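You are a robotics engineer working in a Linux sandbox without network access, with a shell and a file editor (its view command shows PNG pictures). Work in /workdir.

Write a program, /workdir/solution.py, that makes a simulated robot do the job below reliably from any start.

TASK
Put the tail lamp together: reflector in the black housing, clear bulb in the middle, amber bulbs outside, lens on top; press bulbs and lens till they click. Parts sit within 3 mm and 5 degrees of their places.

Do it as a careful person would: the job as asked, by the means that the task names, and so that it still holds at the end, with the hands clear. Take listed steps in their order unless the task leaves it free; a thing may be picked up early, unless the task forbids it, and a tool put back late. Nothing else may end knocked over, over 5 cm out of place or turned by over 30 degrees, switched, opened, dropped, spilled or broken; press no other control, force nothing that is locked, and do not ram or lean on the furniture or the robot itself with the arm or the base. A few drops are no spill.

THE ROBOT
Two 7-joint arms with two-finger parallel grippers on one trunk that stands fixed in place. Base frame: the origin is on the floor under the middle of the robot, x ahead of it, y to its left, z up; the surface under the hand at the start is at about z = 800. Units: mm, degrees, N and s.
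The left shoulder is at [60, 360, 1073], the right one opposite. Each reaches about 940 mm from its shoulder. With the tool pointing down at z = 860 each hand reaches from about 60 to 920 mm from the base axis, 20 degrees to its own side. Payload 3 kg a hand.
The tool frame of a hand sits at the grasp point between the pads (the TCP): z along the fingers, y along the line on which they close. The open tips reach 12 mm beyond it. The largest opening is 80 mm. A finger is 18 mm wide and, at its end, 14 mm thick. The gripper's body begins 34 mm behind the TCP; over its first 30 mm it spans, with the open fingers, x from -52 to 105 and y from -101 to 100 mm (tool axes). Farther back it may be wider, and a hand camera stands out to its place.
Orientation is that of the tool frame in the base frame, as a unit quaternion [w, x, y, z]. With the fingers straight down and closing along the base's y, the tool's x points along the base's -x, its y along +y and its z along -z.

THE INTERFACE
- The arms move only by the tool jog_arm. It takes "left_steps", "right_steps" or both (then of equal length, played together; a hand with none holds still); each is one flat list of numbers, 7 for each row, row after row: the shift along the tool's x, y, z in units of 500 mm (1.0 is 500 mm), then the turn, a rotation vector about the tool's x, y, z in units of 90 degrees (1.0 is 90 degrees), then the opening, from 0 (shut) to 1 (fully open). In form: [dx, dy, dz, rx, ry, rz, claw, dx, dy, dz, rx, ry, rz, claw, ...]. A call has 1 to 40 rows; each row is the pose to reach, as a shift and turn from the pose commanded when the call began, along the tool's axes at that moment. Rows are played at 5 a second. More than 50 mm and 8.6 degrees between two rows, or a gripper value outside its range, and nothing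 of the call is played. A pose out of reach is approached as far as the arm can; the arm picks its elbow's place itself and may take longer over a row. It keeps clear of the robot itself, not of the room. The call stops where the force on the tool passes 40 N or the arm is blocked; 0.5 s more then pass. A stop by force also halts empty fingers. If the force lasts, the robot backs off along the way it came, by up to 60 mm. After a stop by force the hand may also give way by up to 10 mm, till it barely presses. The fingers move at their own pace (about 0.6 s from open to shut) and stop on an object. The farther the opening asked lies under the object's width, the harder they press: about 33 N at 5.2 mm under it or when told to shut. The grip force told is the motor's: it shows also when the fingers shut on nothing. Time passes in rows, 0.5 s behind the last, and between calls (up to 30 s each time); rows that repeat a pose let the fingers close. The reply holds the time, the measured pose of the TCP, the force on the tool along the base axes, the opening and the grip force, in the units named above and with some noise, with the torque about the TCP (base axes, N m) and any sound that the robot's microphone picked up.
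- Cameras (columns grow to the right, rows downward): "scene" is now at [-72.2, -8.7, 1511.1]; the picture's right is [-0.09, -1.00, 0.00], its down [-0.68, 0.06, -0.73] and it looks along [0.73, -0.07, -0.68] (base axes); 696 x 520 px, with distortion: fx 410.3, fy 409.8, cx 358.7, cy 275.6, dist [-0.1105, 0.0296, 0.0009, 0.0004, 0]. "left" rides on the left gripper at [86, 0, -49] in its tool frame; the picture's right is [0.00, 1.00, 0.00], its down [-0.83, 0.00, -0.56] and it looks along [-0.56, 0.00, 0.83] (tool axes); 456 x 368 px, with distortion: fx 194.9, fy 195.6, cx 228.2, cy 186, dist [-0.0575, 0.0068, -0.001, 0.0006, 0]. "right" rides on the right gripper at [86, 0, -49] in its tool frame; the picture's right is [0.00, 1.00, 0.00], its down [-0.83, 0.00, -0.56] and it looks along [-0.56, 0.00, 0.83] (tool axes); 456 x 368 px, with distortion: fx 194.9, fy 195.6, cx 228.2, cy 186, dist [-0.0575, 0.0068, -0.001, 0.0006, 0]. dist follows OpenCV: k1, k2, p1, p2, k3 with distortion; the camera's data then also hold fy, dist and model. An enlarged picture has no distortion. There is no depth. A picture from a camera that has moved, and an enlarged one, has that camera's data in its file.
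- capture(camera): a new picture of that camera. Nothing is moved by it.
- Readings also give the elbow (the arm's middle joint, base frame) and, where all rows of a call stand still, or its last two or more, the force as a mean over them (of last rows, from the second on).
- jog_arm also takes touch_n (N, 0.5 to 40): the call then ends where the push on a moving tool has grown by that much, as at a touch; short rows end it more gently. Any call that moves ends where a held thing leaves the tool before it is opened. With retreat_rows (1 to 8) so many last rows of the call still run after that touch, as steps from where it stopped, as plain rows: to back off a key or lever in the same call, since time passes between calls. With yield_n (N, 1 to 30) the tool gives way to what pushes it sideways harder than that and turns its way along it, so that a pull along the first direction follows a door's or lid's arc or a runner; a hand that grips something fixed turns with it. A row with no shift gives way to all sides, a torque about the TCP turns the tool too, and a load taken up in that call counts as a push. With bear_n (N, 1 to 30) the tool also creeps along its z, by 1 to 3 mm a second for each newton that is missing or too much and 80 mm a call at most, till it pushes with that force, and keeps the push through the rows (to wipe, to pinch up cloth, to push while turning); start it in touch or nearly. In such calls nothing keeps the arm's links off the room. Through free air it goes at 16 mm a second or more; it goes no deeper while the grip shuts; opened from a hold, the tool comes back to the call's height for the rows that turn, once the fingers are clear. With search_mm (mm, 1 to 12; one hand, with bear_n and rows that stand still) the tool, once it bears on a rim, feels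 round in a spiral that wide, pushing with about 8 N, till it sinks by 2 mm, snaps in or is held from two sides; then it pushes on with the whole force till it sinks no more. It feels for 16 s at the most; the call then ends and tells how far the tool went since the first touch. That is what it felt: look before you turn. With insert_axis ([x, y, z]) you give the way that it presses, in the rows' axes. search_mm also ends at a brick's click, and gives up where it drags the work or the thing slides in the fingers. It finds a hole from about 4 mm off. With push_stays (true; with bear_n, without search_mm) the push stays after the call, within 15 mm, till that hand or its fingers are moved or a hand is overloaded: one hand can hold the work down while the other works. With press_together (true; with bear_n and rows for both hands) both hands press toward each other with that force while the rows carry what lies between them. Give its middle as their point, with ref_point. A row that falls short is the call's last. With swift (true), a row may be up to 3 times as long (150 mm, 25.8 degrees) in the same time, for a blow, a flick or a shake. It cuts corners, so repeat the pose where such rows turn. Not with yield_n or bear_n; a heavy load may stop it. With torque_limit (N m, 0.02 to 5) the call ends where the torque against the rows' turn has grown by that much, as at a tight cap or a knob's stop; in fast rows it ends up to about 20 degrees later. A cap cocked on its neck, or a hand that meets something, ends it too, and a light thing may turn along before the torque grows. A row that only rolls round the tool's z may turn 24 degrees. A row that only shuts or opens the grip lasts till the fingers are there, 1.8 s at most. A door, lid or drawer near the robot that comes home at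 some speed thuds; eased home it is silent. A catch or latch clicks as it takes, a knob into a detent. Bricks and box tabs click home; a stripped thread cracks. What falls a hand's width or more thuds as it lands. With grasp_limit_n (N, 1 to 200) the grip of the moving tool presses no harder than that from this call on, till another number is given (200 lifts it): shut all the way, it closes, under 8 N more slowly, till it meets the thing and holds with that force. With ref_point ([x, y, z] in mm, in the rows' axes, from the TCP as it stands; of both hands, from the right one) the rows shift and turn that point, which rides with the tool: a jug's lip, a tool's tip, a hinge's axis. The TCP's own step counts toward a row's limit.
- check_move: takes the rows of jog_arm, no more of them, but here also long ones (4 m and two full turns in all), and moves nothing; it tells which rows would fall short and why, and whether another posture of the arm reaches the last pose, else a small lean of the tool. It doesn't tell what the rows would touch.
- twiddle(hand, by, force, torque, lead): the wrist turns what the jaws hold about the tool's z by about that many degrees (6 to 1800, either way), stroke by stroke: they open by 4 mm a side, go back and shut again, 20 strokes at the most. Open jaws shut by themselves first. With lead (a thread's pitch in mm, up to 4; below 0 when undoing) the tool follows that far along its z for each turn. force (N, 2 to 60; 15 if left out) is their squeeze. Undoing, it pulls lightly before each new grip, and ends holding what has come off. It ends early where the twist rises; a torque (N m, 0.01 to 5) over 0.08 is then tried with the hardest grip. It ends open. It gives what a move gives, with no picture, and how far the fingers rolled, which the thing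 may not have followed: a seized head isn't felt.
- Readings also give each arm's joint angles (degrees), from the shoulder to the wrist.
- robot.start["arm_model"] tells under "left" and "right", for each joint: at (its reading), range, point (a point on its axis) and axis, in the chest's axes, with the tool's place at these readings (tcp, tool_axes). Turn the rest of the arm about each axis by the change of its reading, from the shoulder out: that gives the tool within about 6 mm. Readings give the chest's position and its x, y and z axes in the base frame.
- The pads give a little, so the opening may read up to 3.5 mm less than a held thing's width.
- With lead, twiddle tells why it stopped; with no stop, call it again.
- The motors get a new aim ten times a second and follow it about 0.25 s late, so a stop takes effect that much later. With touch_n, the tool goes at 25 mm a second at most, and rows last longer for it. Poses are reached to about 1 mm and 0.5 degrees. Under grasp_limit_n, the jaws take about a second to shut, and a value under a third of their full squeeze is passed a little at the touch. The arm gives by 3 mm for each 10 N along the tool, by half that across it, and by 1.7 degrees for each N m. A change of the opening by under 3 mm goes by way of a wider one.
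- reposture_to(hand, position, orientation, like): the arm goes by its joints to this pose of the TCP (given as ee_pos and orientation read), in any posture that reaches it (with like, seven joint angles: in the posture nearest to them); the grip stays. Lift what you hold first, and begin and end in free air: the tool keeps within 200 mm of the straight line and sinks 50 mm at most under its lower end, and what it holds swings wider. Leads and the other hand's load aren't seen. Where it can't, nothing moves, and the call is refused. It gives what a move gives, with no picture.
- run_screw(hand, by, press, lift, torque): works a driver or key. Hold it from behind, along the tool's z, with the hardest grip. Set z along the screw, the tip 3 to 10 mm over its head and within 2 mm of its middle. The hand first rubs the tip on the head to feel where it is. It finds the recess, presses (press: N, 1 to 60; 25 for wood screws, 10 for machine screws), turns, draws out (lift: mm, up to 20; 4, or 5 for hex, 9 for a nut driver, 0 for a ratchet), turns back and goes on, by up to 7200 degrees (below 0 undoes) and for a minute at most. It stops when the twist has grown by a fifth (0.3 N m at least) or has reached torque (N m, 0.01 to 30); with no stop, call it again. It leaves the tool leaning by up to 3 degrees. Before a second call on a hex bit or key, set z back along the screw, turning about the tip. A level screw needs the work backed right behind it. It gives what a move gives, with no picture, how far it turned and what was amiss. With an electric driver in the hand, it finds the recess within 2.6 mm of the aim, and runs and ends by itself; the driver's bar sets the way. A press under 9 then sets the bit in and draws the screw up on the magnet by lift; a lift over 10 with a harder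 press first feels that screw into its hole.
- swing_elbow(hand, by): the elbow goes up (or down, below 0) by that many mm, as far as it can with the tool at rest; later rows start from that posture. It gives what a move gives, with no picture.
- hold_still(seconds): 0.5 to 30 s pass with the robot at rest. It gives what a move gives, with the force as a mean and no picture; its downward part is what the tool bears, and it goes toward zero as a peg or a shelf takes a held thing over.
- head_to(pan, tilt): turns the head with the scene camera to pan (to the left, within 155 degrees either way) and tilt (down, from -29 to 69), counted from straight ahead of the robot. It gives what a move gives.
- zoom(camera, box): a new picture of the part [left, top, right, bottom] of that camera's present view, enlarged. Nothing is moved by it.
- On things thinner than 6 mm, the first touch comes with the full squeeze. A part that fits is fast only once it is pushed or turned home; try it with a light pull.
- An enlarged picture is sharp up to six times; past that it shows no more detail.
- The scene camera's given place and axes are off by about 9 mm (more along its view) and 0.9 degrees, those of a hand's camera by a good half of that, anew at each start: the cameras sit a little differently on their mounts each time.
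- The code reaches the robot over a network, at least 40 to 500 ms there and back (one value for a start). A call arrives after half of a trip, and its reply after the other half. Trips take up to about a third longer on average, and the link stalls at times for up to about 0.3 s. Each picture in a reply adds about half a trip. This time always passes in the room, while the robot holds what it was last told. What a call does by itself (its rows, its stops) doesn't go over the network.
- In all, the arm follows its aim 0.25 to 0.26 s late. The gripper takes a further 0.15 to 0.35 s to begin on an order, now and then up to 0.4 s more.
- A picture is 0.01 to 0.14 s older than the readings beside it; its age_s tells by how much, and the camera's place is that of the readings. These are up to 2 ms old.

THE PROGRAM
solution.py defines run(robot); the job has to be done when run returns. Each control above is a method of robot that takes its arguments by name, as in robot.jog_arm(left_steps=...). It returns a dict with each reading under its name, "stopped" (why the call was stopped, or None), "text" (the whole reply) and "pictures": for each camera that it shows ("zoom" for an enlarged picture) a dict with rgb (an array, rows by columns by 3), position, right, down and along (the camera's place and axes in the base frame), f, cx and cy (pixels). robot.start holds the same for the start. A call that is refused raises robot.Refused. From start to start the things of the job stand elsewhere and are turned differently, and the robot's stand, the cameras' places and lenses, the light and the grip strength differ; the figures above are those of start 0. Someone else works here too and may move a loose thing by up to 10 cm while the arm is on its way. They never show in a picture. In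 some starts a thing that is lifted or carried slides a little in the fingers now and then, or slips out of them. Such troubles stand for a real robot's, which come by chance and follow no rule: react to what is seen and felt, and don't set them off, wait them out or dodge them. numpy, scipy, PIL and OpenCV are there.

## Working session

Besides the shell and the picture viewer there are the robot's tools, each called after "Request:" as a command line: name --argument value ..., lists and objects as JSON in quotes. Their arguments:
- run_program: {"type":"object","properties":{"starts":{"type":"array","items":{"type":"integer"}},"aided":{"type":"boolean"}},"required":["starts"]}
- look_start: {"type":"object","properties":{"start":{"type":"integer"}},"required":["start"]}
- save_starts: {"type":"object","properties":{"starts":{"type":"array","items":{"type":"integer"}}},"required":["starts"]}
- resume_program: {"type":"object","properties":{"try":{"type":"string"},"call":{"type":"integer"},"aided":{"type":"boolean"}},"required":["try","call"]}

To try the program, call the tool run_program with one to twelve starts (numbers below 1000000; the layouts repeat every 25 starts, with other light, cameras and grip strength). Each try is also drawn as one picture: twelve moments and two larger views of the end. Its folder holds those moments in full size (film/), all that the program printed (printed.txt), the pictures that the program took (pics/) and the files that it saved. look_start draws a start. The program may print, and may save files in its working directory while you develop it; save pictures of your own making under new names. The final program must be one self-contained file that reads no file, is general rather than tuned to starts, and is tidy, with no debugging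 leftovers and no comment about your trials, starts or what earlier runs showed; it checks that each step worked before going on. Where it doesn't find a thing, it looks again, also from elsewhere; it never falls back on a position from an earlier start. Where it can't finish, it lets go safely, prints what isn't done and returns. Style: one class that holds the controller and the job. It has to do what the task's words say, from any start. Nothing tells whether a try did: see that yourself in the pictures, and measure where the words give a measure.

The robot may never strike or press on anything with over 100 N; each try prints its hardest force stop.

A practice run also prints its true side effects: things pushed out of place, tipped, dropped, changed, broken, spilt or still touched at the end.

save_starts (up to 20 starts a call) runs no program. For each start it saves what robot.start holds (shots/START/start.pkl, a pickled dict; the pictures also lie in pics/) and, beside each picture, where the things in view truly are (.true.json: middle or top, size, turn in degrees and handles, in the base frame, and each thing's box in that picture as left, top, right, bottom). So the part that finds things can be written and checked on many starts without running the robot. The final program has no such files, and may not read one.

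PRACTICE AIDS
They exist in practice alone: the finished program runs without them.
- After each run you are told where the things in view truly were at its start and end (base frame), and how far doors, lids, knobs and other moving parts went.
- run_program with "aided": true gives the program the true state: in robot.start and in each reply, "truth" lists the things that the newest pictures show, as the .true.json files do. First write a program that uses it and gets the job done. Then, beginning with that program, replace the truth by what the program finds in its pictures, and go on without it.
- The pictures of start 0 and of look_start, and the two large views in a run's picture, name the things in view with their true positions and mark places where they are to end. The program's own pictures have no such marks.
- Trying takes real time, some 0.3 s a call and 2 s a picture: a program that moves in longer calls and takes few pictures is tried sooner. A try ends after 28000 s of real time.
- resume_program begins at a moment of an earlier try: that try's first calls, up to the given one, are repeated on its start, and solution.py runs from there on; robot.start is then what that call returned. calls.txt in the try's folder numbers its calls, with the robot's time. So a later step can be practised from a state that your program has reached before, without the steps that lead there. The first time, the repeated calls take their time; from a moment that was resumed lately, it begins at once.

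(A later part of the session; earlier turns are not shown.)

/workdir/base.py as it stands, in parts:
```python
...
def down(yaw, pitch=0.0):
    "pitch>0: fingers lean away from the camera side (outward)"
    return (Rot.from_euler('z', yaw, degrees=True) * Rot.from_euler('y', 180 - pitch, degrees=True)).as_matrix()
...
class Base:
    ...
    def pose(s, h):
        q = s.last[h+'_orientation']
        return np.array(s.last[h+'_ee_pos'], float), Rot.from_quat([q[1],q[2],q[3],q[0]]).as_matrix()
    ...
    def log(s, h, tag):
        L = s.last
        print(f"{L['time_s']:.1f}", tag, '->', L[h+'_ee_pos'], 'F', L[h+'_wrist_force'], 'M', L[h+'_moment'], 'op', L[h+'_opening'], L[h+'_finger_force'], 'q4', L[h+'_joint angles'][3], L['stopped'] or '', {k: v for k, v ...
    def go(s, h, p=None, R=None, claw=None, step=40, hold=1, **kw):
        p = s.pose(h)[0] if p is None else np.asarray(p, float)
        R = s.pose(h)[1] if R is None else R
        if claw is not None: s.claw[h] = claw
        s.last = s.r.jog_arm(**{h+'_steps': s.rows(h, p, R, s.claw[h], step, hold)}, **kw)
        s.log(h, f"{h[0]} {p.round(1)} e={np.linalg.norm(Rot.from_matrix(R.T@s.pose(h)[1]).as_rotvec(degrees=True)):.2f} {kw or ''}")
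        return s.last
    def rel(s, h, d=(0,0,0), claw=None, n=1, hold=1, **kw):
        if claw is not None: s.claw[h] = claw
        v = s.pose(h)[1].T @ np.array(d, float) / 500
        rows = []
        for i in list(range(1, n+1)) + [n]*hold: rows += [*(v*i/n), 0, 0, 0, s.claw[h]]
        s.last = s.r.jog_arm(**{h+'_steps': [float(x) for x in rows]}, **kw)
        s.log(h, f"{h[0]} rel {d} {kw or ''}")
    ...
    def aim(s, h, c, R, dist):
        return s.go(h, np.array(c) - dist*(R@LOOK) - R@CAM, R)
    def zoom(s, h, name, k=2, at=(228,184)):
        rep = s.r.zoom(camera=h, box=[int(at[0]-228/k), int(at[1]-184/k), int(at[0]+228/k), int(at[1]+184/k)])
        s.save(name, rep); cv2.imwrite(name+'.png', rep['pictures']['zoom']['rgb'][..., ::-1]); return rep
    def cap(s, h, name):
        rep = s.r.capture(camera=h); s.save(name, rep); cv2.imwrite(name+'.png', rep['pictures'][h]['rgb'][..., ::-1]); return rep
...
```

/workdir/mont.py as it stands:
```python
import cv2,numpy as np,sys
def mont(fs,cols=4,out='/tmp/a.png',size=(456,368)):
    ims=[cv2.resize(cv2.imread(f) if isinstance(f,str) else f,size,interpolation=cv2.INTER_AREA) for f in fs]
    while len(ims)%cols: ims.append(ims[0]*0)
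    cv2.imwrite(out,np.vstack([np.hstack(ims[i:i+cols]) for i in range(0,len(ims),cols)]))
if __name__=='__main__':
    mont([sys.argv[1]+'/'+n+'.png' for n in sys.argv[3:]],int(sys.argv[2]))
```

View /tmp/a.png

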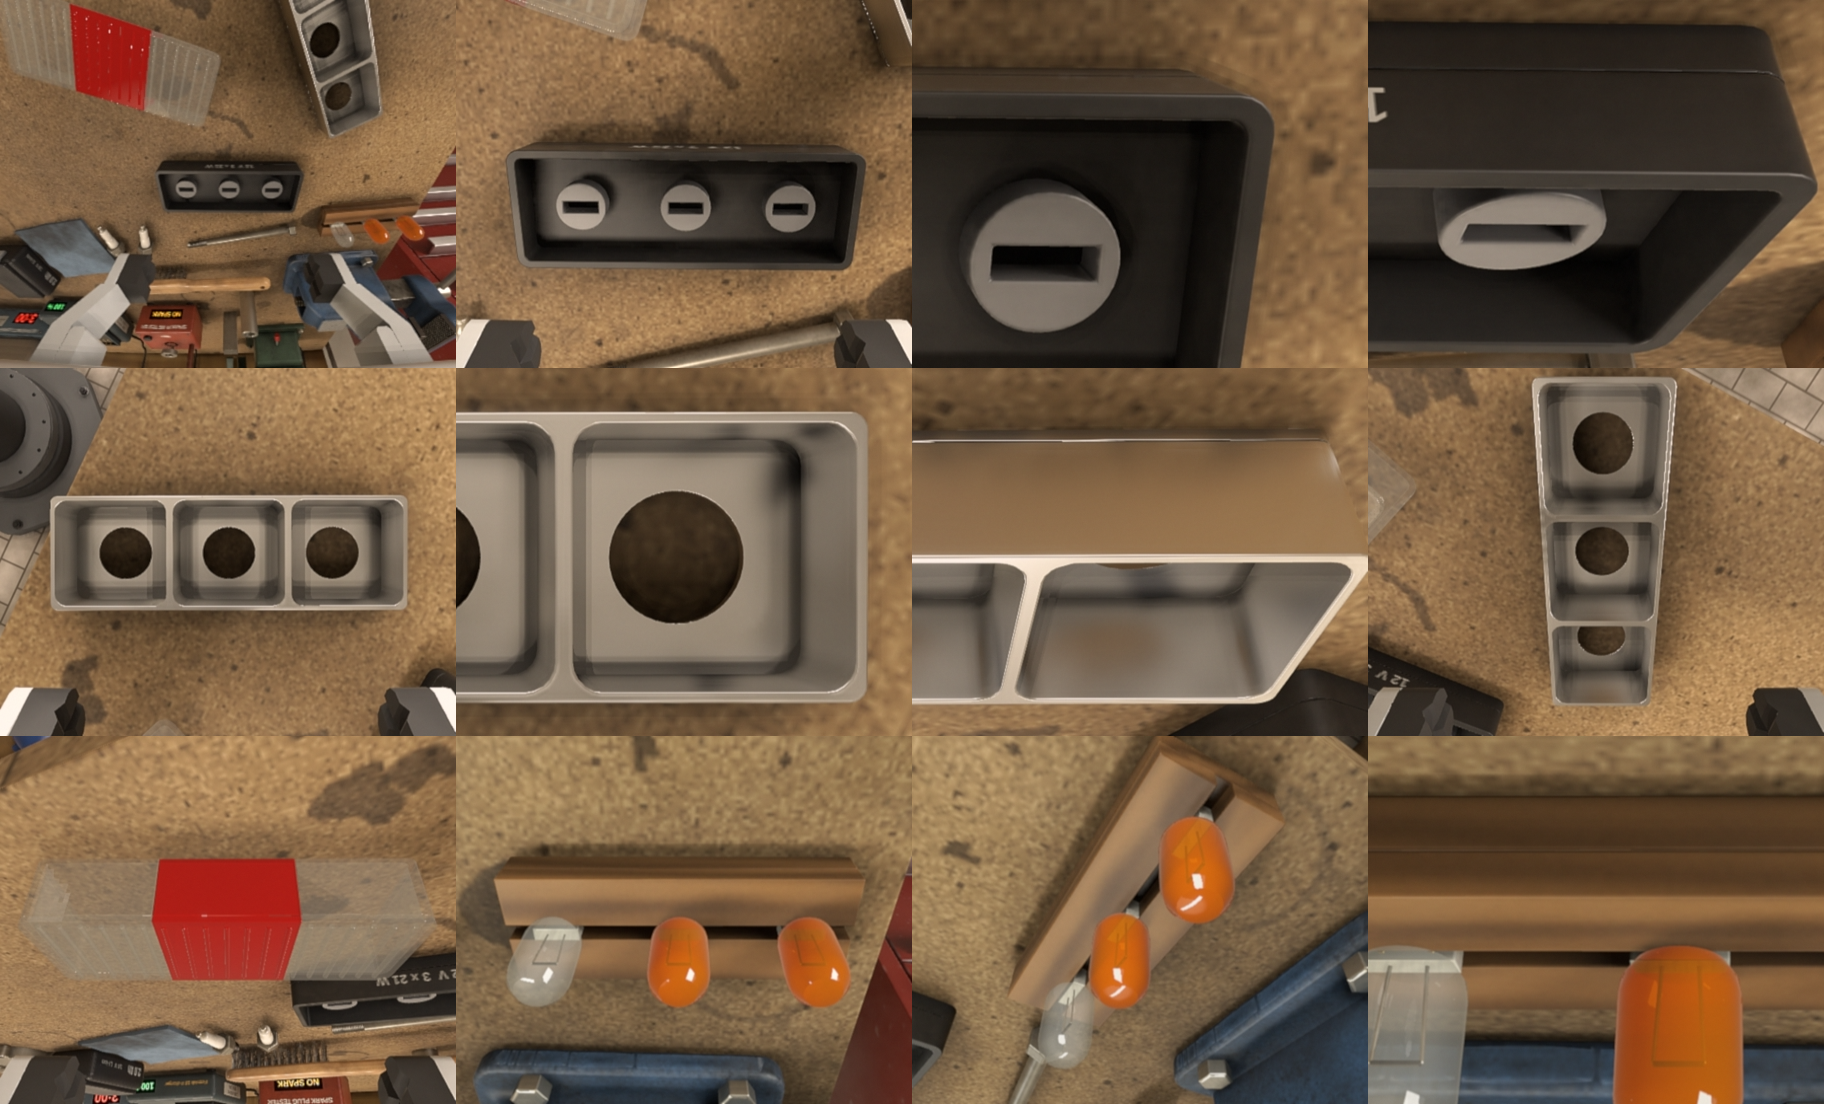

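```bash
cd /workdir; cat > cal.py <<'E'
import numpy as np, cv2, pickle, time
from scipy.spatial.transform import Rotation as Rot
from scipy.optimize import least_squares
def load(f):
    r=pickle.load(open(f,'rb')); return list(r['pictures'].values())[0]
def cam(pic, m):
    R=np.column_stack([pic['right'],pic['down'],pic['along']])
    u,_,vt=np.linalg.svd(R); R=u@vt
    return pic['position']+R@m[:3], R@Rot.from_rotvec(np.radians(m[3:6])).as_matrix()
def K(pic,m): 
    k=1+(m[6]/100 if len(m)>6 else 0)
    return np.array([[pic['f']*k,0,pic['cx']],[0,pic.get('fy',pic['f'])*k,pic['cy']],[0,0,1]])
def project(pic,m,X):
    p,R=cam(pic,m); q=(np.asarray(X,float)-p)@R
    z=np.maximum(q[...,2],1e-3); x=q[...,0]/z; y=q[...,1]/z
    if 'dist' in pic:
        k1,k2,p1,p2,k3=pic['dist']; r=np.minimum(x*x+y*y,4); g=1+r*(k1+r*(k2+r*k3))
        x,y=x*g+2*p1*x*y+p2*(r+2*x*x), y*g+p1*(r+2*y*y)+2*p2*x*y
    k=K(pic,m)
    return np.stack([k[0,0]*x+k[0,2],k[1,1]*y+k[1,2]],-1)
def rays(pic,m,uv):
    p,R=cam(pic,m)
    n=cv2.undistortPointsIter(np.asarray(uv,float).reshape(-1,1,2),K(pic,m),pic.get('dist',np.zeros(5)),None,None,(3,20,1e-6)).reshape(-1,2)
    return p,np.c_[n,np.ones(len(n))]@R.T
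def onplane(pic,m,uv,z):
    p,d=rays(pic,m,uv); return p+d*((z-p[2])/d[:,2])[:,None]
def rect(pic,m,c,z,half,res,yaw=0):
    hx,hy=(half,half) if np.isscalar(half) else half
    gx,gy=np.meshgrid(np.arange(-hx,hx+1e-6,res),np.arange(-hy,hy+1e-6,res))
    co,si=np.cos(np.radians(yaw)),np.sin(np.radians(yaw))
    X=np.stack([c[0]+co*gx-si*gy,c[1]+si*gx+co*gy,gx*0+z],-1)
    uv=project(pic,m,X).astype(np.float32)
    h,w=pic['rgb'].shape[:2]
    ok=(uv[...,0]>1)&(uv[...,0]<w-2)&(uv[...,1]>1)&(uv[...,1]<h-2)
    return cv2.remap(pic['rgb'],uv[...,0],uv[...,1],cv2.INTER_CUBIC),ok,X
def calibrate(pics,c,free=(0,1,2,3,4,5),res=1.0,half=170,verbose=True,zfix=None):
    m=np.zeros(7); z=800.
    for it,reach in enumerate([16,4,3]):
        ims=[]
        for p in pics:
            im,ok,X=rect(p,m,c,z,half,res)
            g=np.log(cv2.cvtColor(im,cv2.COLOR_RGB2GRAY).astype(np.float32)+20)
            g=cv2.GaussianBlur(g,(0,0),0.8)-cv2.GaussianBlur(g,(0,0),4)
            ims.append((np.clip(g,-.08,.08),ok))
        M=[]; w=12; s=int(reach/res)
        for i in range(len(pics)):
            for j in range(i+1,len(pics)):
                A,B=[],[]
                for y in range(w+s,X.shape[0]-w-s,20):
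                    for x in range(w+s,X.shape[1]-w-s,20):
                        if not(ims[i][1][y-w:y+w+1,x-w:x+w+1].all() and ims[j][1][y-w:y+w+1,x-w:x+w+1].all()): continue
                        cc=cv2.matchTemplate(ims[j][0][y-w-s:y+w+s+1,x-w-s:x+w+s+1],ims[i][0][y-w:y+w+1,x-w:x+w+1],cv2.TM_CCOEFF_NORMED)
                        _,v,_,(a,b)=cv2.minMaxLoc(cc)
                        if v<0.55 or a in(0,2*s) or b in(0,2*s): continue
                        da=.5*(cc[b,a-1]-cc[b,a+1])/(cc[b,a-1]-2*v+cc[b,a+1]); db=.5*(cc[b-1,a]-cc[b+1,a])/(cc[b-1,a]-2*v+cc[b+1,a])
                        A.append(X[y,x]); B.append(X[y,x]+[(a+da-s)*res,(b+db-s)*res,0])
                if A: M.append((i,j,project(pics[i],m,np.array(A)),project(pics[j],m,np.array(B))))
        def unpack(v):
            mm=np.zeros(7); mm[list(free)]=v[:-1]; return mm,(zfix or v[-1])
        def f(v):
            mm,zz=unpack(v)
            return np.concatenate([(onplane(pics[i],mm,a,zz)-onplane(pics[j],mm,b,zz))[:,:2].ravel() for i,j,a,b in M])
        v=np.r_[m[list(free)],z]
        for sc in ([2,.5] if it==0 else [.2]):
            r=least_squares(f,v,loss='cauchy',f_scale=sc); v=r.x
        m,z=unpack(v)
        if verbose: print(it,len(r.fun)//2,np.median(abs(r.fun)).round(3),m.round(2),round(z,2))
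    return m,z
if __name__=='__main__':
    d='runs/005_start0/'
    for names in (['c0','c1','c2','c3','c4','c5'],['h0','h1','h2','h3','h4','h5'],['h0','h2','h4'],['r0','r1','r2'],['l0','l1','l2'],['b0','b1','b2']):
        pics=[load(d+n+'.pkl') for n in names]
        c={'c':(746,-118),'h':(746,-118),'r':(610,-29),'l':(612,-200),'b':(812,66)}[names[0][0]]
        for free in ((0,1,2,3,4,5),(0,1,2,3,4,5,6)):
            t=time.time(); m,z=calibrate(pics,c,free,verbose=names[0]=='c0' or len(names)==6); print(names,m.round(2),round(z,2),round(time.time()-t,1))
E
python3 cal.py
```

```text
0 1832 0.326 [-0.63 -2.21 -2.21 -0.26  0.11 -0.06  0.  ] 800.48
1 1361 0.186 [-0.64 -2.27 -2.71 -0.28  0.11 -0.05  0.  ] 800.43
2 1285 0.175 [-0.65 -2.29 -2.72 -0.28  0.12 -0.06  0.  ] 800.41
['c0', 'c1', 'c2', 'c3', 'c4', 'c5'] [-0.65 -2.29 -2.72 -0.28  0.12 -0.06  0.  ] 800.41 2.2
0 1832 0.33 [-0.63 -2.18 -2.18 -0.25  0.11 -0.06 -0.13] 800.48
1 1356 0.182 [-0.64 -2.18 -2.59 -0.25  0.11 -0.06 -0.29] 800.45
2 1289 0.171 [-0.65 -2.21 -2.63 -0.26  0.12 -0.06 -0.28] 800.42
['c0', 'c1', 'c2', 'c3', 'c4', 'c5'] [-0.65 -2.21 -2.63 -0.26  0.12 -0.06 -0.28] 800.42 2.4
0 691 0.442 [-1.08 -2.25 -1.56 -0.16  0.18 -0.13  0.  ] 800.46
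1 429 0.153 [-1.01 -2.4  -1.91 -0.21  0.16 -0.14  0.  ] 800.39
2 401 0.148 [-1.   -2.42 -1.89 -0.22  0.16 -0.16  0.  ] 800.38
['h0', 'h1', 'h2', 'h3', 'h4', 'h5'] [-1.   -2.42 -1.89 -0.22  0.16 -0.16  0.  ] 800.38 1.2
0 691 0.205 [-3.020000e+00  4.930000e+00 -3.828000e+01  7.000000e-01  9.300000e-01
  1.840000e+00  3.434844e+04] 816.88Traceback (most recent call last):
  File "/workdir/cal.py", line 75, in <module>
    t=time.time(); m,z=calibrate(pics,c,free,verbose=names[0]=='c0' or len(names)==6); print(names,m.round(2),round(z,2),round(time.time()-t,1))
                       ~~~~~~~~~^^^^^^^^^^^^^^^^^^^^^^^^^^^^^^^^^^^^^^^^^^^^^^^^^^^^^
  File "/workdir/cal.py", line 65, in calibrate
    r=least_squares(f,v,loss='cauchy',f_scale=sc); v=r.x
    return func(*args, **kwargs)
    vector_fun = VectorFunction(
        fun_wrapped,
    ...<6 lines>...
        workers=workers
    )
    self._update_fun()
    ~~~~~~~~~~~~~~~~^^
    self.f = self.fun_wrapped(xp_copy(self.x))
             ~~~~~~~~~~~~~~~~^^^^^^^^^^^^^^^^^
    return np.atleast_1d(self.fun(x))
                         ~~~~~~~~^^^
    return self.f(x, *self.args, **self.kwargs)
           ~~~~~~^^^^^^^^^^^^^^^^^^^^^^^^^^^^^^
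  File "/workdir/cal.py", line 62, in f
    return np.concatenate([(onplane(pics[i],mm,a,zz)-onplane(pics[j],mm,b,zz))[:,:2].ravel() for i,j,a,b in M])
           ~~~~~~~~~~~~~~^^^^^^^^^^^^^^^^^^^^^^^^^^^^^^^^^^^^^^^^^^^^^^^^^^^^^^^^^^^^^^^^^^^^^^^^^^^^^^^^^^^^^^
ValueError: need at least one array to concatenate
```

```bash
cd /workdir; python3 - <<'E'
import pickle,numpy as np
from scipy.spatial.transform import Rotation as Rot
d='runs/005_start0/'
for n in 'c0 h0 c1 h1 hz hz2 c2 h2 c3 h3 c4 h4 c5 h5 hz3 hz4'.split():
    r=pickle.load(open(d+n+'.pkl','rb')); p=list(r['pictures'].values())[0]
    q=r.get('right_orientation')
    print(n,r.get('time_s'),r.get('right_ee_pos'),q,p['position'],p['along'],p['age_s'],p['f'],p['cx'],p['cy'],p['rgb'].shape, list(r)[:8] if n in('c0','h0') else '')
E
cat runs/005_start0/calls.txt | head -12
```

```text
c0 None None None [ 618.6 -110.3 1001.2] [ 0.5612 -0.0397 -0.8267] 0.033 194.9 228.2 186.0 (368, 456, 3) ['stopped', 'text', 'taken', 'truth', 'pictures']
h0 None None None [ 618.6 -110.3 1001.1] [ 0.5612 -0.0396 -0.8267] 0.024 376.9 228.6 189.8 (373, 456, 3) ['stopped', 'text', '1.93 times; it has an f, cx and cy of its own', 'truth', 'pictures']
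c1 None None None [ 691.7 -114.8  987.3] [ 0.2631 -0.0202 -0.9646] 0.028 194.9 228.2 186.0 (368, 456, 3) 
h1 None None None [ 691.6 -114.7  987.4] [ 0.263  -0.0202 -0.9646] 0.039 376.9 228.6 189.8 (373, 456, 3) 
hz None None None [ 691.6 -114.7  987.4] [ 0.263  -0.0202 -0.9646] 0.052 1165.7 229.3 201.2 (373, 456, 3) 
hz2 None None None [ 691.6 -114.7  987.4] [ 0.263  -0.0202 -0.9646] 0.053 1139.8 -186.4 200.6 (373, 456, 3) 
c2 None None None [ 697.7 -168.7  967.5] [ 0.2821  0.295  -0.9129] 0.047 194.9 228.2 186.0 (368, 456, 3) 
h2 None None None [ 697.7 -168.7  967.5] [ 0.2822  0.2949 -0.9129] 0.047 376.9 228.6 189.8 (373, 456, 3) 
c3 None None None [ 754.8 -188.5  968.1] [-0.0412  0.4086 -0.9117] 0.027 194.9 228.2 186.0 (368, 456, 3) 
h3 None None None [ 754.8 -188.5  968. ] [-0.0413  0.4086 -0.9117] 0.051 376.9 228.6 189.8 (373, 456, 3) 
c4 None None None [704.8 -61.4 966.5] [ 0.2384 -0.3347 -0.9117] 0.031 194.9 228.2 186.0 (368, 456, 3) 
h4 None None None [704.8 -61.3 966.4] [ 0.2384 -0.3347 -0.9117] 0.022 376.9 228.6 189.8 (373, 456, 3) 
c5 None None None [ 602.1 -108.3  898.9] [ 0.8598 -0.0594 -0.5072] 0.036 194.9 228.2 186.0 (368, 456, 3) 
h5 None None None [ 602.1 -108.2  898.9] [ 0.8596 -0.0597 -0.5074] 0.037 376.9 228.6 189.8 (373, 456, 3) 
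hz3 None None None [ 602.1 -108.2  898.9] [ 0.8595 -0.0599 -0.5075] 0.027 1165.7 229.3 201.2 (373, 456, 3) 
hz4 None None None [ 602.1 -108.2  898.9] [ 0.8594 -0.0601 -0.5077] 0.027 1139.8 -186.4 200.6 (373, 456, 3) 
1 2.2 s jog_arm
2 2.2 s capture
3 2.3 s zoom
4 4.0 s jog_arm
5 4.1 s capture
6 4.2 s zoom
7 4.2 s zoom
8 4.3 s zoom
9 6.5 s jog_arm
10 6.7 s capture
11 6.8 s zoom
12 9.0 s jog_arm
```

```bash
cd /workdir; python3 - <<'E'
from cal import *
d='runs/005_start0/'
m=np.zeros(7)
def warp(src,dst):
    h,w=dst['rgb'].shape[:2]
    uv=np.stack(np.meshgrid(np.arange(w),np.arange(h)),-1).reshape(-1,2)
    p,r=rays(dst,m,uv); q=project(src,m,p+200*r).reshape(h,w,2).astype(np.float32)
    return cv2.remap(src['rgb'],q[...,0],q[...,1],cv2.INTER_CUBIC)
for a,b in [('c0','h0'),('c1','h1'),('c2','h2'),('c3','h3'),('c4','h4'),('h1','hz'),('h1','hz2'),('c1','hz'),('r0','rz0')]:
    A,B=load(d+a+'.pkl'),load(d+b+'.pkl')
    w=cv2.cvtColor(warp(A,B),cv2.COLOR_RGB2GRAY).astype(np.float32); g=cv2.cvtColor(B['rgb'],cv2.COLOR_RGB2GRAY).astype(np.float32)
    g=cv2.GaussianBlur(g,(0,0),B['f']/A['f']*.5)
    W=np.eye(2,3,dtype=np.float32)
    cc,W=cv2.findTransformECC(g,w,W,cv2.MOTION_AFFINE,(3,100,1e-6),None,3)
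    c=np.array([228,186,1])
    print(a,b,round(B['f']/A['f'],2),round(cc,3),(W@c-c[:2]).round(2),((W[:,:2]-np.eye(2))*100).round(2).ravel())
E
```

```text
c0 h0 1.93 0.99 [-0.22 -0.19] [-0.   -0.09  0.06 -0.08]
c1 h1 1.93 0.993 [-0.49 -0.63] [-0.17 -0.09  0.02 -0.2 ]
c2 h2 1.93 0.994 [-0.44 -0.76] [-0.06  0.01 -0.02 -0.13]
c3 h3 1.93 0.994 [-0.48 -0.64] [-0.1  -0.02 -0.07 -0.22]
c4 h4 1.93 0.991 [-0.51 -0.6 ] [-0.13 -0.09  0.07 -0.06]
h1 hz 3.09 0.984 [-0.42  0.04] [ 0.42  0.09 -0.14  0.28]
h1 hz2 3.02 0.993 [-0.35  0.27] [-0.14 -0.06 -0.22  0.12]
c1 hz 5.98 0.972 [-1.38 -2.26] [ 0.34  0.28 -0.33  0.27]
r0 rz0 2.54 0.898 [-0.74 -0.36] [ 0.26  0.08 -0.2   0.12]
```

```bash
cd /workdir; python3 - <<'E'
from cal import *
from mont import mont
d='runs/005_start0/'
pics=[load(d+f'h{i}.pkl') for i in range(6)]
m,z=calibrate(pics,(746,-118),res=0.6,half=140)
def prof(im,res,hx,hy,axis,at,wd=1):
    g=cv2.cvtColor(im,cv2.COLOR_RGB2GRAY).astype(float)
    if axis==0: k=int((at+hy)/res); p=g[k-int(wd/res):k+int(wd/res)+1].mean(0); t=np.arange(len(p))*res-hx
    else: k=int((at+hx)/res); p=g[:,k-int(wd/res):k+int(wd/res)+1].mean(1); t=np.arange(len(p))*res-hy
    dp=np.gradient(cv2.GaussianBlur(p[None],(0,0),2)[0])/res
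    return [(round(float(t[i]),1),int(dp[i])) for i in range(1,len(p)-1) if abs(dp[i])>8 and abs(dp[i])>=abs(dp[i-1]) and abs(dp[i])>abs(dp[i+1])]
# socket height by photo-consistency
for zz in np.arange(812,822,.5):
    ims=[cv2.cvtColor(rect(p,m,(746,-118),zz,(14,14),.2,-94)[0],cv2.COLOR_RGB2GRAY).astype(float) for p in pics[:5]]
    ims=[(i-i.mean())/i.std() for i in ims]
    print(zz,np.std(ims,0).mean().round(3),end='; ')
print()
for zz in (824.4,817.4):
  for i in (1,2,4):
    im=rect(pics[i],m,(746,-118),zz,(90,36),.1,-94)[0]
    print(zz,i,'x',prof(im,.1,90,36,0,0)); print('    y',prof(im,.1,90,36,1,0 if zz<820 else 25))
r0=load(d+'r0.pkl')
for zz in (826.4,802.4):
    im=rect(r0,m,(610,-29),zz,(90,36),.1,-155)[0]
    print(zz,'x',prof(im,.1,90,36,0,0)); print('    y',prof(im,.1,90,36,1,0))
E
```

```text
0 2338 0.319 [-1.07 -2.28 -1.18 -0.19  0.19 -0.19  0.  ] 800.52
1 1500 0.143 [-0.99 -2.37 -1.54 -0.21  0.16 -0.16  0.  ] 800.45
2 1456 0.132 [-1.   -2.38 -1.56 -0.22  0.16 -0.16  0.  ] 800.42
812.0 0.546; 812.5 0.515; 813.0 0.484; 813.5 0.45; 814.0 0.416; 814.5 0.38; 815.0 0.343; 815.5 0.306; 816.0 0.272; 816.5 0.24; 817.0 0.218; 817.5 0.219; 818.0 0.246; 818.5 0.284; 819.0 0.326; 819.5 0.368; 820.0 0.411; 820.5 0.453; 821.0 0.492; 821.5 0.529; 
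824.4 1 x [(-78.9, -55), (-75.3, -44), (-68.5, 12), (-58.4, 98), (-57.3, -8), (-55.2, -79), (-38.9, 105), (-38.0, -10), (-35.8, -81), (-34.5, -13), (-10.4, 99), (-9.3, -10), (-7.1, -97), (9.0, 78), (12.3, -78), (34.5, -9), (35.6, -10), (37.9, 104), (39.7, 8), (40.8, -125), (41.9, 8), (57.4, 72), (60.0, -82), (63.4, -8), (64.2, -8), (67.3, -10), (68.5, -15), (70.0, -11), (77.4, 82), (80.4, -27), (81.2, 24), (82.0, -8), (84.3, -11), (86.7, 19), (89.1, -12)]
    y [(-32.2, -21), (-30.8, 39), (-30.0, -25), (-28.8, -11), (-28.1, 18), (-24.7, -25), (-23.6, 9), (-18.4, 8), (12.8, -18), (13.4, -19), (14.7, -29), (25.7, 74), (28.7, -17), (29.7, 20), (34.4, 9), (35.6, -9)]
824.4 2 x [(-85.4, -10), (-81.8, 11), (-79.2, -56), (-75.4, -40), (-55.8, 76), (-52.5, -65), (-36.4, 78), (-33.1, -71), (-29.0, -10), (-8.1, 101), (-6.9, -8), (-4.8, -93), (11.3, 109), (13.7, 8), (14.6, -104), (16.1, -10), (39.8, 113), (42.0, 8), (42.9, -123), (59.0, 110), (62.1, -100), (68.7, -8), (70.7, -14), (71.6, -10), (73.4, -16), (74.9, 24), (75.9, 18), (77.2, 76), (80.3, -45), (80.8, 24), (81.4, -10), (83.5, 10), (85.9, 8)]
    y [(-33.3, -8), (-31.0, -17), (-30.2, 88), (-29.5, -65), (-28.1, 13), (-24.7, -25), (13.7, -12), (18.8, 8), (25.7, 43), (29.5, 29), (32.6, 10), (34.0, -15), (35.3, 21)]
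824.4 4 x [(-85.6, -8), (-83.6, -19), (-81.0, -8), (-79.2, -42), (-75.6, -33), (-74.5, -20), (-62.9, -10), (-60.9, 135), (-57.6, -113), (-41.4, 83), (-38.3, -88), (-17.5, -11), (-16.7, -13), (-16.0, -12), (-14.3, 9), (-13.0, 106), (-9.9, -164), (-6.4, 12), (-5.3, -9), (-4.0, 11), (4.4, 18), (6.4, 96), (9.2, -83), (28.4, -17), (34.8, 109), (36.6, 9), (37.8, -147), (38.9, 9), (41.7, 8), (52.1, 16), (54.1, 82), (57.1, -124), (59.8, -10), (77.0, 66), (80.0, -9), (80.9, 11), (83.9, 11)]
    y [(-31.3, -16), (-30.1, 17), (-28.5, -15), (-27.8, 44), (-24.8, -29), (-24.1, 11), (14.0, -31), (26.0, 99), (29.1, -29), (29.9, 19), (32.4, 10), (33.8, -14), (35.7, 10)]
817.4 1 x [(-88.7, -14), (-83.4, 12), (-82.3, -55), (-78.5, -46), (-71.5, 12), (-61.0, 102), (-59.9, -10), (-57.6, -80), (-54.8, -29), (-40.8, 115), (-39.6, -10), (-37.3, -80), (-35.4, -12), (-12.2, -13), (-11.0, 103), (-9.9, -13), (-7.3, -84), (9.1, 101), (12.9, -74), (14.0, 8), (33.9, -9), (35.5, -16), (37.6, 28), (39.4, 93), (41.3, 8), (42.6, -136), (56.7, 16), (59.6, 104), (62.7, -79), (64.4, -8), (66.7, -8), (69.1, -9), (70.0, -9), (71.3, -16), (72.8, -12), (80.6, 77), (83.8, -31), (84.8, 9), (85.7, 10), (88.2, -12), (89.7, 8)]
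    y [(-34.9, -8), (-32.8, 11), (-31.0, -26), (-29.6, 32), (-28.8, -18), (-22.9, -29), (-13.5, 25), (-11.2, 75), (-2.3, -115), (0.6, 32), (3.5, 93), (12.2, -68), (16.7, -16), (17.3, -16), (29.5, 52), (32.6, -15), (33.5, 27)]
817.4 2 x [(-85.8, -48), (-81.8, -42), (-61.4, 79), (-60.2, -8), (-57.9, -60), (-51.8, -17), (-41.0, 95), (-39.8, -10), (-37.5, -60), (-32.6, -11), (-11.3, 108), (-10.2, -11), (-7.8, -87), (-4.3, -33), (9.0, 138), (10.1, -8), (12.6, -95), (37.8, -8), (38.8, 117), (41.3, 12), (42.1, -115), (43.3, -70), (59.0, 145), (62.5, -93), (71.7, -11), (72.8, -11), (73.4, -10), (74.5, -16), (75.9, 22), (76.9, 19), (78.2, 72), (81.4, -44), (82.0, 26), (84.9, 8), (89.7, 10)]
    y [(-29.4, 55), (-28.7, -37), (-27.3, 14), (-26.7, -13), (-23.4, -33), (-15.9, -10), (-12.5, 38), (-11.2, 89), (-10.2, -8), (-2.2, -119), (1.0, 37), (2.5, 14), (3.7, 89), (12.5, -91), (29.2, 30), (33.2, 50), (34.2, -8)]
817.4 4 x [(-88.4, 12), (-86.9, -12), (-85.0, -10), (-80.3, -31), (-76.6, -32), (-75.3, -15), (-64.8, -8), (-63.8, -8), (-61.3, 140), (-57.5, -107), (-41.8, 79), (-40.7, 96), (-38.4, 10), (-37.5, -91), (-17.0, -11), (-16.0, -15), (-15.0, -14), (-14.3, -10), (-13.3, 18), (-11.1, 101), (-8.9, 11), (-7.7, -172), (5.8, 27), (9.3, 108), (11.4, 8), (12.4, -86), (30.4, -14), (31.5, -16), (32.8, -19), (34.2, 23), (37.0, 9), (39.0, 100), (41.1, 9), (42.4, -151), (53.1, 11), (57.6, 21), (59.4, 95), (61.4, 10), (62.7, -131), (64.8, -10), (83.5, 62), (86.6, -10), (87.7, 12)]
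    y [(-30.2, -9), (-29.4, 28), (-28.5, -11), (-27.4, -13), (-26.7, 41), (-23.5, -23), (-14.3, -14), (-12.9, -23), (-11.0, 93), (-2.2, -160), (0.9, 40), (2.6, 25), (3.9, 116), (12.2, -83), (16.7, -29), (29.9, 91), (33.1, -26), (33.9, 21)]
826.4 x [(-87.9, -12), (-86.6, 20), (-85.3, -13), (-83.4, -15), (-81.6, 20), (-77.3, -20), (-75.2, 46), (-73.4, -42), (-67.5, -8), (-66.0, -12), (-65.3, -11), (-64.1, -21), (-61.5, 9), (-59.1, 22), (-56.6, 8), (-55.3, 14), (-54.5, -132), (-41.2, -8), (-33.3, -8), (-32.4, 119), (-31.5, -11), (-26.1, 63), (-23.4, -86), (-21.1, -20), (-20.3, 22), (-15.1, 36), (-12.7, 14), (-11.8, 11), (-10.7, -148), (10.1, -13), (11.2, 152), (12.2, -13), (13.1, -14), (15.5, -35), (18.0, -8), (20.7, -29), (21.7, 23), (23.8, 79), (25.8, 8), (26.7, -85), (31.9, 10), (32.8, -127), (54.8, 133), (55.7, -17), (56.9, -13), (59.6, -19), (61.8, -8), (64.5, 11), (65.8, 10), (67.2, 11), (73.0, -10), (73.8, 96), (75.5, -79), (76.8, -8), (79.5, 25), (80.7, -11), (81.9, -40), (83.1, 52), (86.5, 8)]
    y [(-35.4, -10), (-31.3, -11), (-25.1, -11), (-24.1, 161), (-23.3, -27), (-22.9, 28), (-22.1, -135), (-20.2, -24), (-19.3, 48), (-18.6, -11), (-14.0, 31), (-11.6, 23), (-10.5, -158), (11.4, 125), (12.3, -23), (15.0, -22), (20.1, -13), (21.1, 19), (23.0, 134), (23.6, -91), (25.0, -83), (27.9, 10), (30.6, 8), (32.5, 10), (34.3, 8)]
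802.4 x [(-89.0, -19), (-86.5, 42), (-84.4, -37), (-77.7, -8), (-75.8, -10), (-75.2, -10), (-73.8, -18), (-70.8, 8), (-68.0, 19), (-63.6, 14), (-62.7, -121), (-38.3, -9), (-37.3, 110), (-36.3, -10), (-30.1, 57), (-26.9, -78), (-24.3, -18), (-23.4, 21), (-17.4, 32), (-14.7, 13), (-13.5, 11), (-12.3, -133), (11.7, -14), (12.8, 136), (14.0, -13), (15.0, -13), (17.8, -32), (23.8, -26), (24.9, 20), (27.4, 72), (29.7, 8), (30.8, -78), (36.7, 9), (37.8, -114), (63.0, 120), (64.1, -17), (65.5, -12), (68.5, -17), (74.2, 10), (75.8, 9), (77.3, 9), (84.0, -11), (84.9, 87), (86.9, -72)]
    y [(-35.7, -8), (-28.9, -10), (-27.8, 149), (-26.9, -33), (-26.4, 32), (-25.5, -125), (-23.2, -23), (-22.2, 44), (-21.4, -12), (-16.0, 27), (-13.3, 21), (-12.1, -143), (13.1, 111), (14.1, -22), (17.1, -19), (23.1, -13), (24.3, 17), (26.4, 129), (27.2, -89), (28.7, -75), (32.1, 9)]
```

```bash
cd /workdir; cat >> base.py <<'E'
def fine(s, h, p, R, n=2, **kw):
    s.go(h, p, R, **kw)
    for _ in range(n):
        q, Q = s.pose(h)
        if np.linalg.norm(q-p) < .25 and np.linalg.norm(Rot.from_matrix(R.T@Q).as_rotvec(degrees=True)) < .2: break
        s.go(h, p, R)
Base.fine = fine
def tr(s, *names):
    rep = s.r.capture(camera='scene')
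    print('   TRUTH', [(t['name'], t['centre'], t['yaw'], t['tilt'], t['foot_top_z']) for t in rep['truth'] if any(n in t['name'] for n in names)])
Base.tr = tr
E
cat base.py > solution.py; cat >> solution.py <<'E'

def run(robot):
    b = Base(robot)
    b.go('left', [420,330,1000], down(0))
    R = down(25); c = np.array([610.2,-28.9,0])
    b.fine('right', c+[0,0,880], R, claw=0.85)
    b.cap('right','pre')
    b.fine('right', c+[0,0,826+12-9], R)
    b.rel('right', claw=0, hold=0, grasp_limit_n=20)
    b.rel('right', hold=3)
    b.cap('right','grip')
    b.rel('right', (0,0,60), n=3)
    b.cap('right','lift'); b.zoom('right','liftz',2,(228,270))
    b.tr('reflector','housing')
    H = np.array([746.5,-118.7,0]); R = down(86)
    b.fine('right', H+[0,0,880], R)
    b.cap('right','over')
    b.fine('right', H+[0,0,829+24+4], R)
    b.cap('right','over2')
    b.tr('reflector','housing')
    for i in range(4):
        b.rel('right', (0,0,-5), touch_n=4, hold=2)
    b.tr('reflector','housing')
    b.cap('right','in')
    b.rel('right', claw=.8, hold=0)
    b.rel('right', (0,0,60), n=3)
    b.tr('reflector','housing')
    b.aim('right', H+[0,0,820], down(-4,-10),170); b.zoom('right','done',2)
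    b.aim('right', H+[0,0,820], down(-4,25),170); b.zoom('right','done2',2)
E
```

```text
(no output)
```

Request:
run_program --starts '[0]' --aided true

```text
start 0: the program ran to its end; ended at 34 s after 37 calls; force stops 0; side effects: none; picture: runs/006_start0/film.png
truly, at the start (base frame, mm): tail lamp housing middle [746.0, -118.0, 812.0], turned -94.0 degrees; lamp reflector middle [610.0, -29.0, 813.0], turned -155.0 degrees; amber bulb middle [812.0, 66.0, 830.0], turned -88.0 degrees; clear bulb middle [813.0, 22.0, 830.0], turned -88.0 degrees; amber bulb middle [810.0, 110.0, 830.0], turned -88.0 degrees; tail lamp lens middle [612.0, -200.0, 815.0], turned -112.0 degrees; bulb block middle [812.0, 66.0, 809.0], turned -88.0 degrees; used spark plug middle [840.0, -251.0, 810.0], turned -102.0 degrees; new spark plug middle [840.0, -303.0, 810.0], turned -82.0 degrees; long engine bolt middle [839.0, -110.0, 808.0], turned -80.0 degrees
truly, at the end (base frame, mm): tail lamp housing middle [747.0, -120.0, 812.0], turned -94.0 degrees; lamp reflector middle [747.0, -120.0, 821.0], turned -94.0 degrees; amber bulb middle [812.0, 66.0, 830.0], turned -88.0 degrees; clear bulb middle [813.0, 22.0, 830.0], turned -88.0 degrees; amber bulb middle [810.0, 110.0, 830.0], turned -88.0 degrees; tail lamp lens middle [612.0, -200.0, 815.0], turned -112.0 degrees; long engine bolt middle [839.0, -110.0, 808.0], turned -80.0 degrees; used spark plug middle [840.0, -251.0, 810.0], turned -102.0 degrees; bulb block middle [812.0, 66.0, 809.0], turned -88.0 degrees; new spark plug middle [840.0, -303.0, 810.0], turned -82.0 degrees; wire brush middle [930.0, -200.0, 820.0], turned -87.0 degrees; drive boss middle [1020.0, -100.0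, 837.0], turned -90.0 degrees; blue rag middle [866.0, -392.0, 803.0], its own corners [[794.0, -336.0, 803.0], [814.0, -464.0, 803.0], [940.0, -448.0, 805.0], [921.0, -320.0, 804.0]], 100% lying open; vice jaw middle [950.0, 144.0, 868.0], slid to 36.0 (shut 0.0, open 60.0); vice handle middle [950.0, 153.0, 852.0], turned to 3240.0 degrees (shut 0.0, open 5400.0); battery pack latch middle [844.0, -500.0, 831.0], turned to -0.0 degrees (shut 0.0, open 14.0)
truly, parts that move: vice jaw slides from 0 (shut) to 60 (open) mm: 36 at the start, 36 to 36 on the way, 36 at the end; vice handle turns from 0 (shut) to 5400 (open) degrees: 3240 at the start, 3240 to 3240 on the way, 3240 at the end; spark plug tester button slides from 0 (shut) to 3 (open) mm: -0 at the start, -0 to -0 on the way, -0 at the end; battery pack latch turns from 0 (shut) to 14 (open) degrees: -0 at the start, -0 to -0 on the way, -0 at the end
 
17.2 r [ 746.5 -118.7  880. ] e=0.57  -> [747.5, -118.1, 880.2] F [-0.2, 0.7, 1.2] M [-0.01, -0.01, -0.02] op 48.3 19.3 q4 80.4  
18.2 r [ 746.5 -118.7  880. ] e=0.36  -> [747.9, -119.2, 880.4] F [0.3, -0.3, -0.6] M [0.03, 0.02, 0.02] op 48.3 18.6 q4 81.1  
19.2 r [ 746.5 -118.7  857. ] e=0.26  -> [745.2, -119.4, 857.4] F [-0.1, 0.3, -0.8] M [0.0, -0.04, 0.0] op 48.3 18.6 q4 81.3  
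20.2 r [ 746.5 -118.7  857. ] e=0.26  -> [747.3, -117.2, 856.3] F [0.2, -0.1, -1.1] M [0.03, 0.0, 0.02] op 48.3 19.0 q4 80.3  
21.2 r [ 746.5 -118.7  857. ] e=0.46  -> [746.2, -118.0, 857.2] F [0.4, -0.3, -0.9] M [-0.01, 0.01, -0.02] op 48.3 19.0 q4 81.6  
   TRUTH [('tail lamp housing', [746.0, -118.0, 812.0], -94.0, 0, [800.0, 824.0]), ('lamp reflector', [746.0, -118.0, 842.0], -94.0, 1, [828.0, 856.0])]
22.5 r rel (0, 0, -5) {'touch_n': 4} -> [746.0, -118.5, 852.2] F [0.1, 0.3, 0.0] M [-0.03, 0.02, -0.01] op 48.3 19.3 q4 81.7  {'left_mean force': [0.59, 0.0, 0.05], 'right_mean force': [0.19, -0.24, -0.18]}
23.7 r rel (0, 0, -5) {'touch_n': 4} -> [746.1, -118.4, 847.3] F [-0.6, 0.3, -0.4] M [0.0, 0.02, 0.01] op 48.3 19.9 q4 81.6  {'left_mean force': [0.04, 0.11, -0.18], 'right_mean force': [-0.18, -0.07, -0.32]}
24.9 r rel (0, 0, -5) {'touch_n': 4} -> [746.2, -118.4, 843.2] F [-0.2, 0.4, -1.6] M [0.01, 0.03, -0.01] op 48.3 19.5 q4 81.5  {'left_mean force': [-0.26, 0.03, 0.32], 'right_mean force': [0.15, -0.08, -0.55]}
26.0 r rel (0, 0, -5) {'touch_n': 4} -> [746.8, -120.1, 837.6] F [-0.4, 0.4, -0.2] M [-0.02, 0.02, 0.02] op 48.3 18.8 q4 81.3  {'left_mean force': [-0.07, -0.1, -0.19], 'right_mean force': [-0.05, -0.05, -0.32]}
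   TRUTH [('tail lamp housing', [747.0, -120.0, 812.0], -94.0, 0, [800.0, 824.0]), ('lamp reflector', [747.0, -120.0, 823.0], -94.0, 1, [809.0, 836.0])]
27.8 r rel (0, 0, 0)  -> [746.8, -120.1, 837.7] F [0.8, -0.5, -0.8] M [-0.01, -0.02, 0.0] op 64.4 0.0 q4 81.3  {'left_mean force': [-0.04, 0.01, -0.15], 'right_mean force': [0.18, 0.03, -0.21]}
29.1 r rel (0, 0, 60)  -> [746.7, -119.0, 897.1] F [-0.1, 0.3, 0.3] M [0.0, -0.01, -0.01] op 64.4 0.1 q4 81.4  
   TRUTH [('tail lamp housing', [747.0, -120.0, 812.0], -94.0, 0, [800.0, 824.0]), ('lamp reflector', [747.0, -120.0, 821.0], -94.0, 0, [808.0, 834.0])]
32.4 r [ 753.  -119.2  911.9] e=0.34  -> [752.4, -119.2, 910.7] F [0.0, 0.1, 0.0] M [0.01, 0.0, 0.01] op 64.4 0.1 q4 64.4  
34.3 r [ 699.3 -115.4  899. ] e=0.30  -> [699.9, -114.9, 900.7] F [0.4, -0.5, 0.0] M [-0.01, 0.02, -0.02] op 64.4 0.1 q4 112.5
```

```bash
cd /workdir; head -16 runs/006_start0/printed.txt | cut -c1-170; python3 mont.py runs/006_start0 4 pre grip lift liftz over2 in done done2
cat base.py > solution.py; cat >> solution.py <<'E'

def run(robot):
    b = Base(robot)
    h='right'
    b.go('right', [700,-150,900], down(0))
    def mv(d,n=1,hold=0,**kw):
        p0,R0=b.pose(h)
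        v = R0.T @ np.array(d, float) / 500
        rows = []
        for i in list(range(1, n+1)) + [n]*hold: rows += [*(v*i/n), 0, 0, 0, 1]
        b.last = robot.jog_arm(right_steps=[float(x) for x in rows], **kw)
        p1,R1=b.pose(h)
        print(d,n,hold,kw,'err',(p1-p0-d).round(1),'pos',p1,'rot',Rot.from_matrix(R1@down(0).T).as_rotvec(degrees=True).round(2))
    for d in (0,0.1,0.3,1,3,10):
        for k in range(2):
            mv([d,0,0]); mv([-d,0,0])
    for k in range(6): mv([0,0,-1])
    for k in range(4): mv([0,0,1],hold=4)
    for k in range(4): mv([0,0,-5],n=5,touch_n=3)
    for k in range(4): mv([0.5,0,0])
E
```

```text
1.6 l [ 420.  330. 1000.] e=0.00  -> [417.9, 328.5, 1000.6] F [0.0, 0.1, 0.7] M [0.06, 0.01, 0.0] op 80.0 0.1 q4 158.1  
4.1 r [610.2 -28.9 880. ] e=0.13  -> [608.4, -28.6, 880.3] F [0.0, 0.4, 0.5] M [0.0, -0.01, 0.03] op 67.8 0.0 q4 106.6  
5.1 r [610.2 -28.9 880. ] e=0.13  -> [610.4, -29.1, 879.9] F [0.2, -1.0, 0.5] M [0.01, 0.03, 0.0] op 67.8 0.1 q4 106.1  
6.0 r [610.2 -28.9 880. ] e=0.13  -> [610.5, -29.0, 880.1] F [-0.5, -0.5, 0.1] M [0.01, 0.0, -0.02] op 67.8 0.0 q4 106.1  
7.3 r [610.2 -28.9 829. ] e=0.58  -> [611.6, -29.4, 829.1] F [-0.6, -0.1, -0.8] M [-0.01, -0.01, 0.0] op 67.8 0.2 q4 106.0  
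8.3 r [610.2 -28.9 829. ] e=0.13  -> [610.6, -29.5, 829.4] F [0.1, 0.3, -0.7] M [0.0, 0.02, -0.02] op 67.8 0.1 q4 105.8  
9.2 r [610.2 -28.9 829. ] e=0.49  -> [609.8, -28.5, 828.4] F [0.0, -0.5, -0.3] M [0.0, 0.01, 0.01] op 67.8 0.1 q4 106.1  
10.8 r rel (0, 0, 0) {'grasp_limit_n': 20} -> [609.7, -28.5, 828.3] F [0.3, 0.5, -1.1] M [0.0, -0.02, -0.04] op 48.3 19.1 q4 106.1  {'left_mean force': [-0.07, 0.15, 0.15
12.2 r rel (0, 0, 0)  -> [609.8, -28.5, 828.3] F [-0.6, -0.2, 0.1] M [-0.03, -0.01, 0.0] op 48.3 19.3 q4 106.1  {'left_mean force': [0.01, 0.14, -0.16], 'right_mean force
13.6 r rel (0, 0, 60)  -> [610.2, -27.5, 889.4] F [0.9, 0.1, -0.4] M [0.02, 0.0, -0.01] op 48.3 19.1 q4 106.1  
   TRUTH [('tail lamp housing', [746.0, -118.0, 812.0], -94.0, 0, [800.0, 824.0]), ('lamp reflector', [610.0, -28.0, 874.0], -155.0, 0, [861.0, 887.0])]
16.3 r [ 746.5 -118.7  880. ] e=0.52  -> [743.7, -119.2, 879.3] F [1.0, 0.5, -0.1] M [-0.02, 0.0, 0.01] op 48.3 19.4 q4 82.2  
17.2 r [ 746.5 -118.7  880. ] e=0.57  -> [747.5, -118.1, 880.2] F [-0.2, 0.7, 1.2] M [-0.01, -0.01, -0.02] op 48.3 19.3 q4 80.4  
18.2 r [ 746.5 -118.7  880. ] e=0.36  -> [747.9, -119.2, 880.4] F [0.3, -0.3, -0.6] M [0.03, 0.02, 0.02] op 48.3 18.6 q4 81.1  
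19.2 r [ 746.5 -118.7  857. ] e=0.26  -> [745.2, -119.4, 857.4] F [-0.1, 0.3, -0.8] M [0.0, -0.04, 0.0] op 48.3 18.6 q4 81.3  
20.2 r [ 746.5 -118.7  857. ] e=0.26  -> [747.3, -117.2, 856.3] F [0.2, -0.1, -1.1] M [0.03, 0.0, 0.02] op 48.3 19.0 q4 80.3  
```

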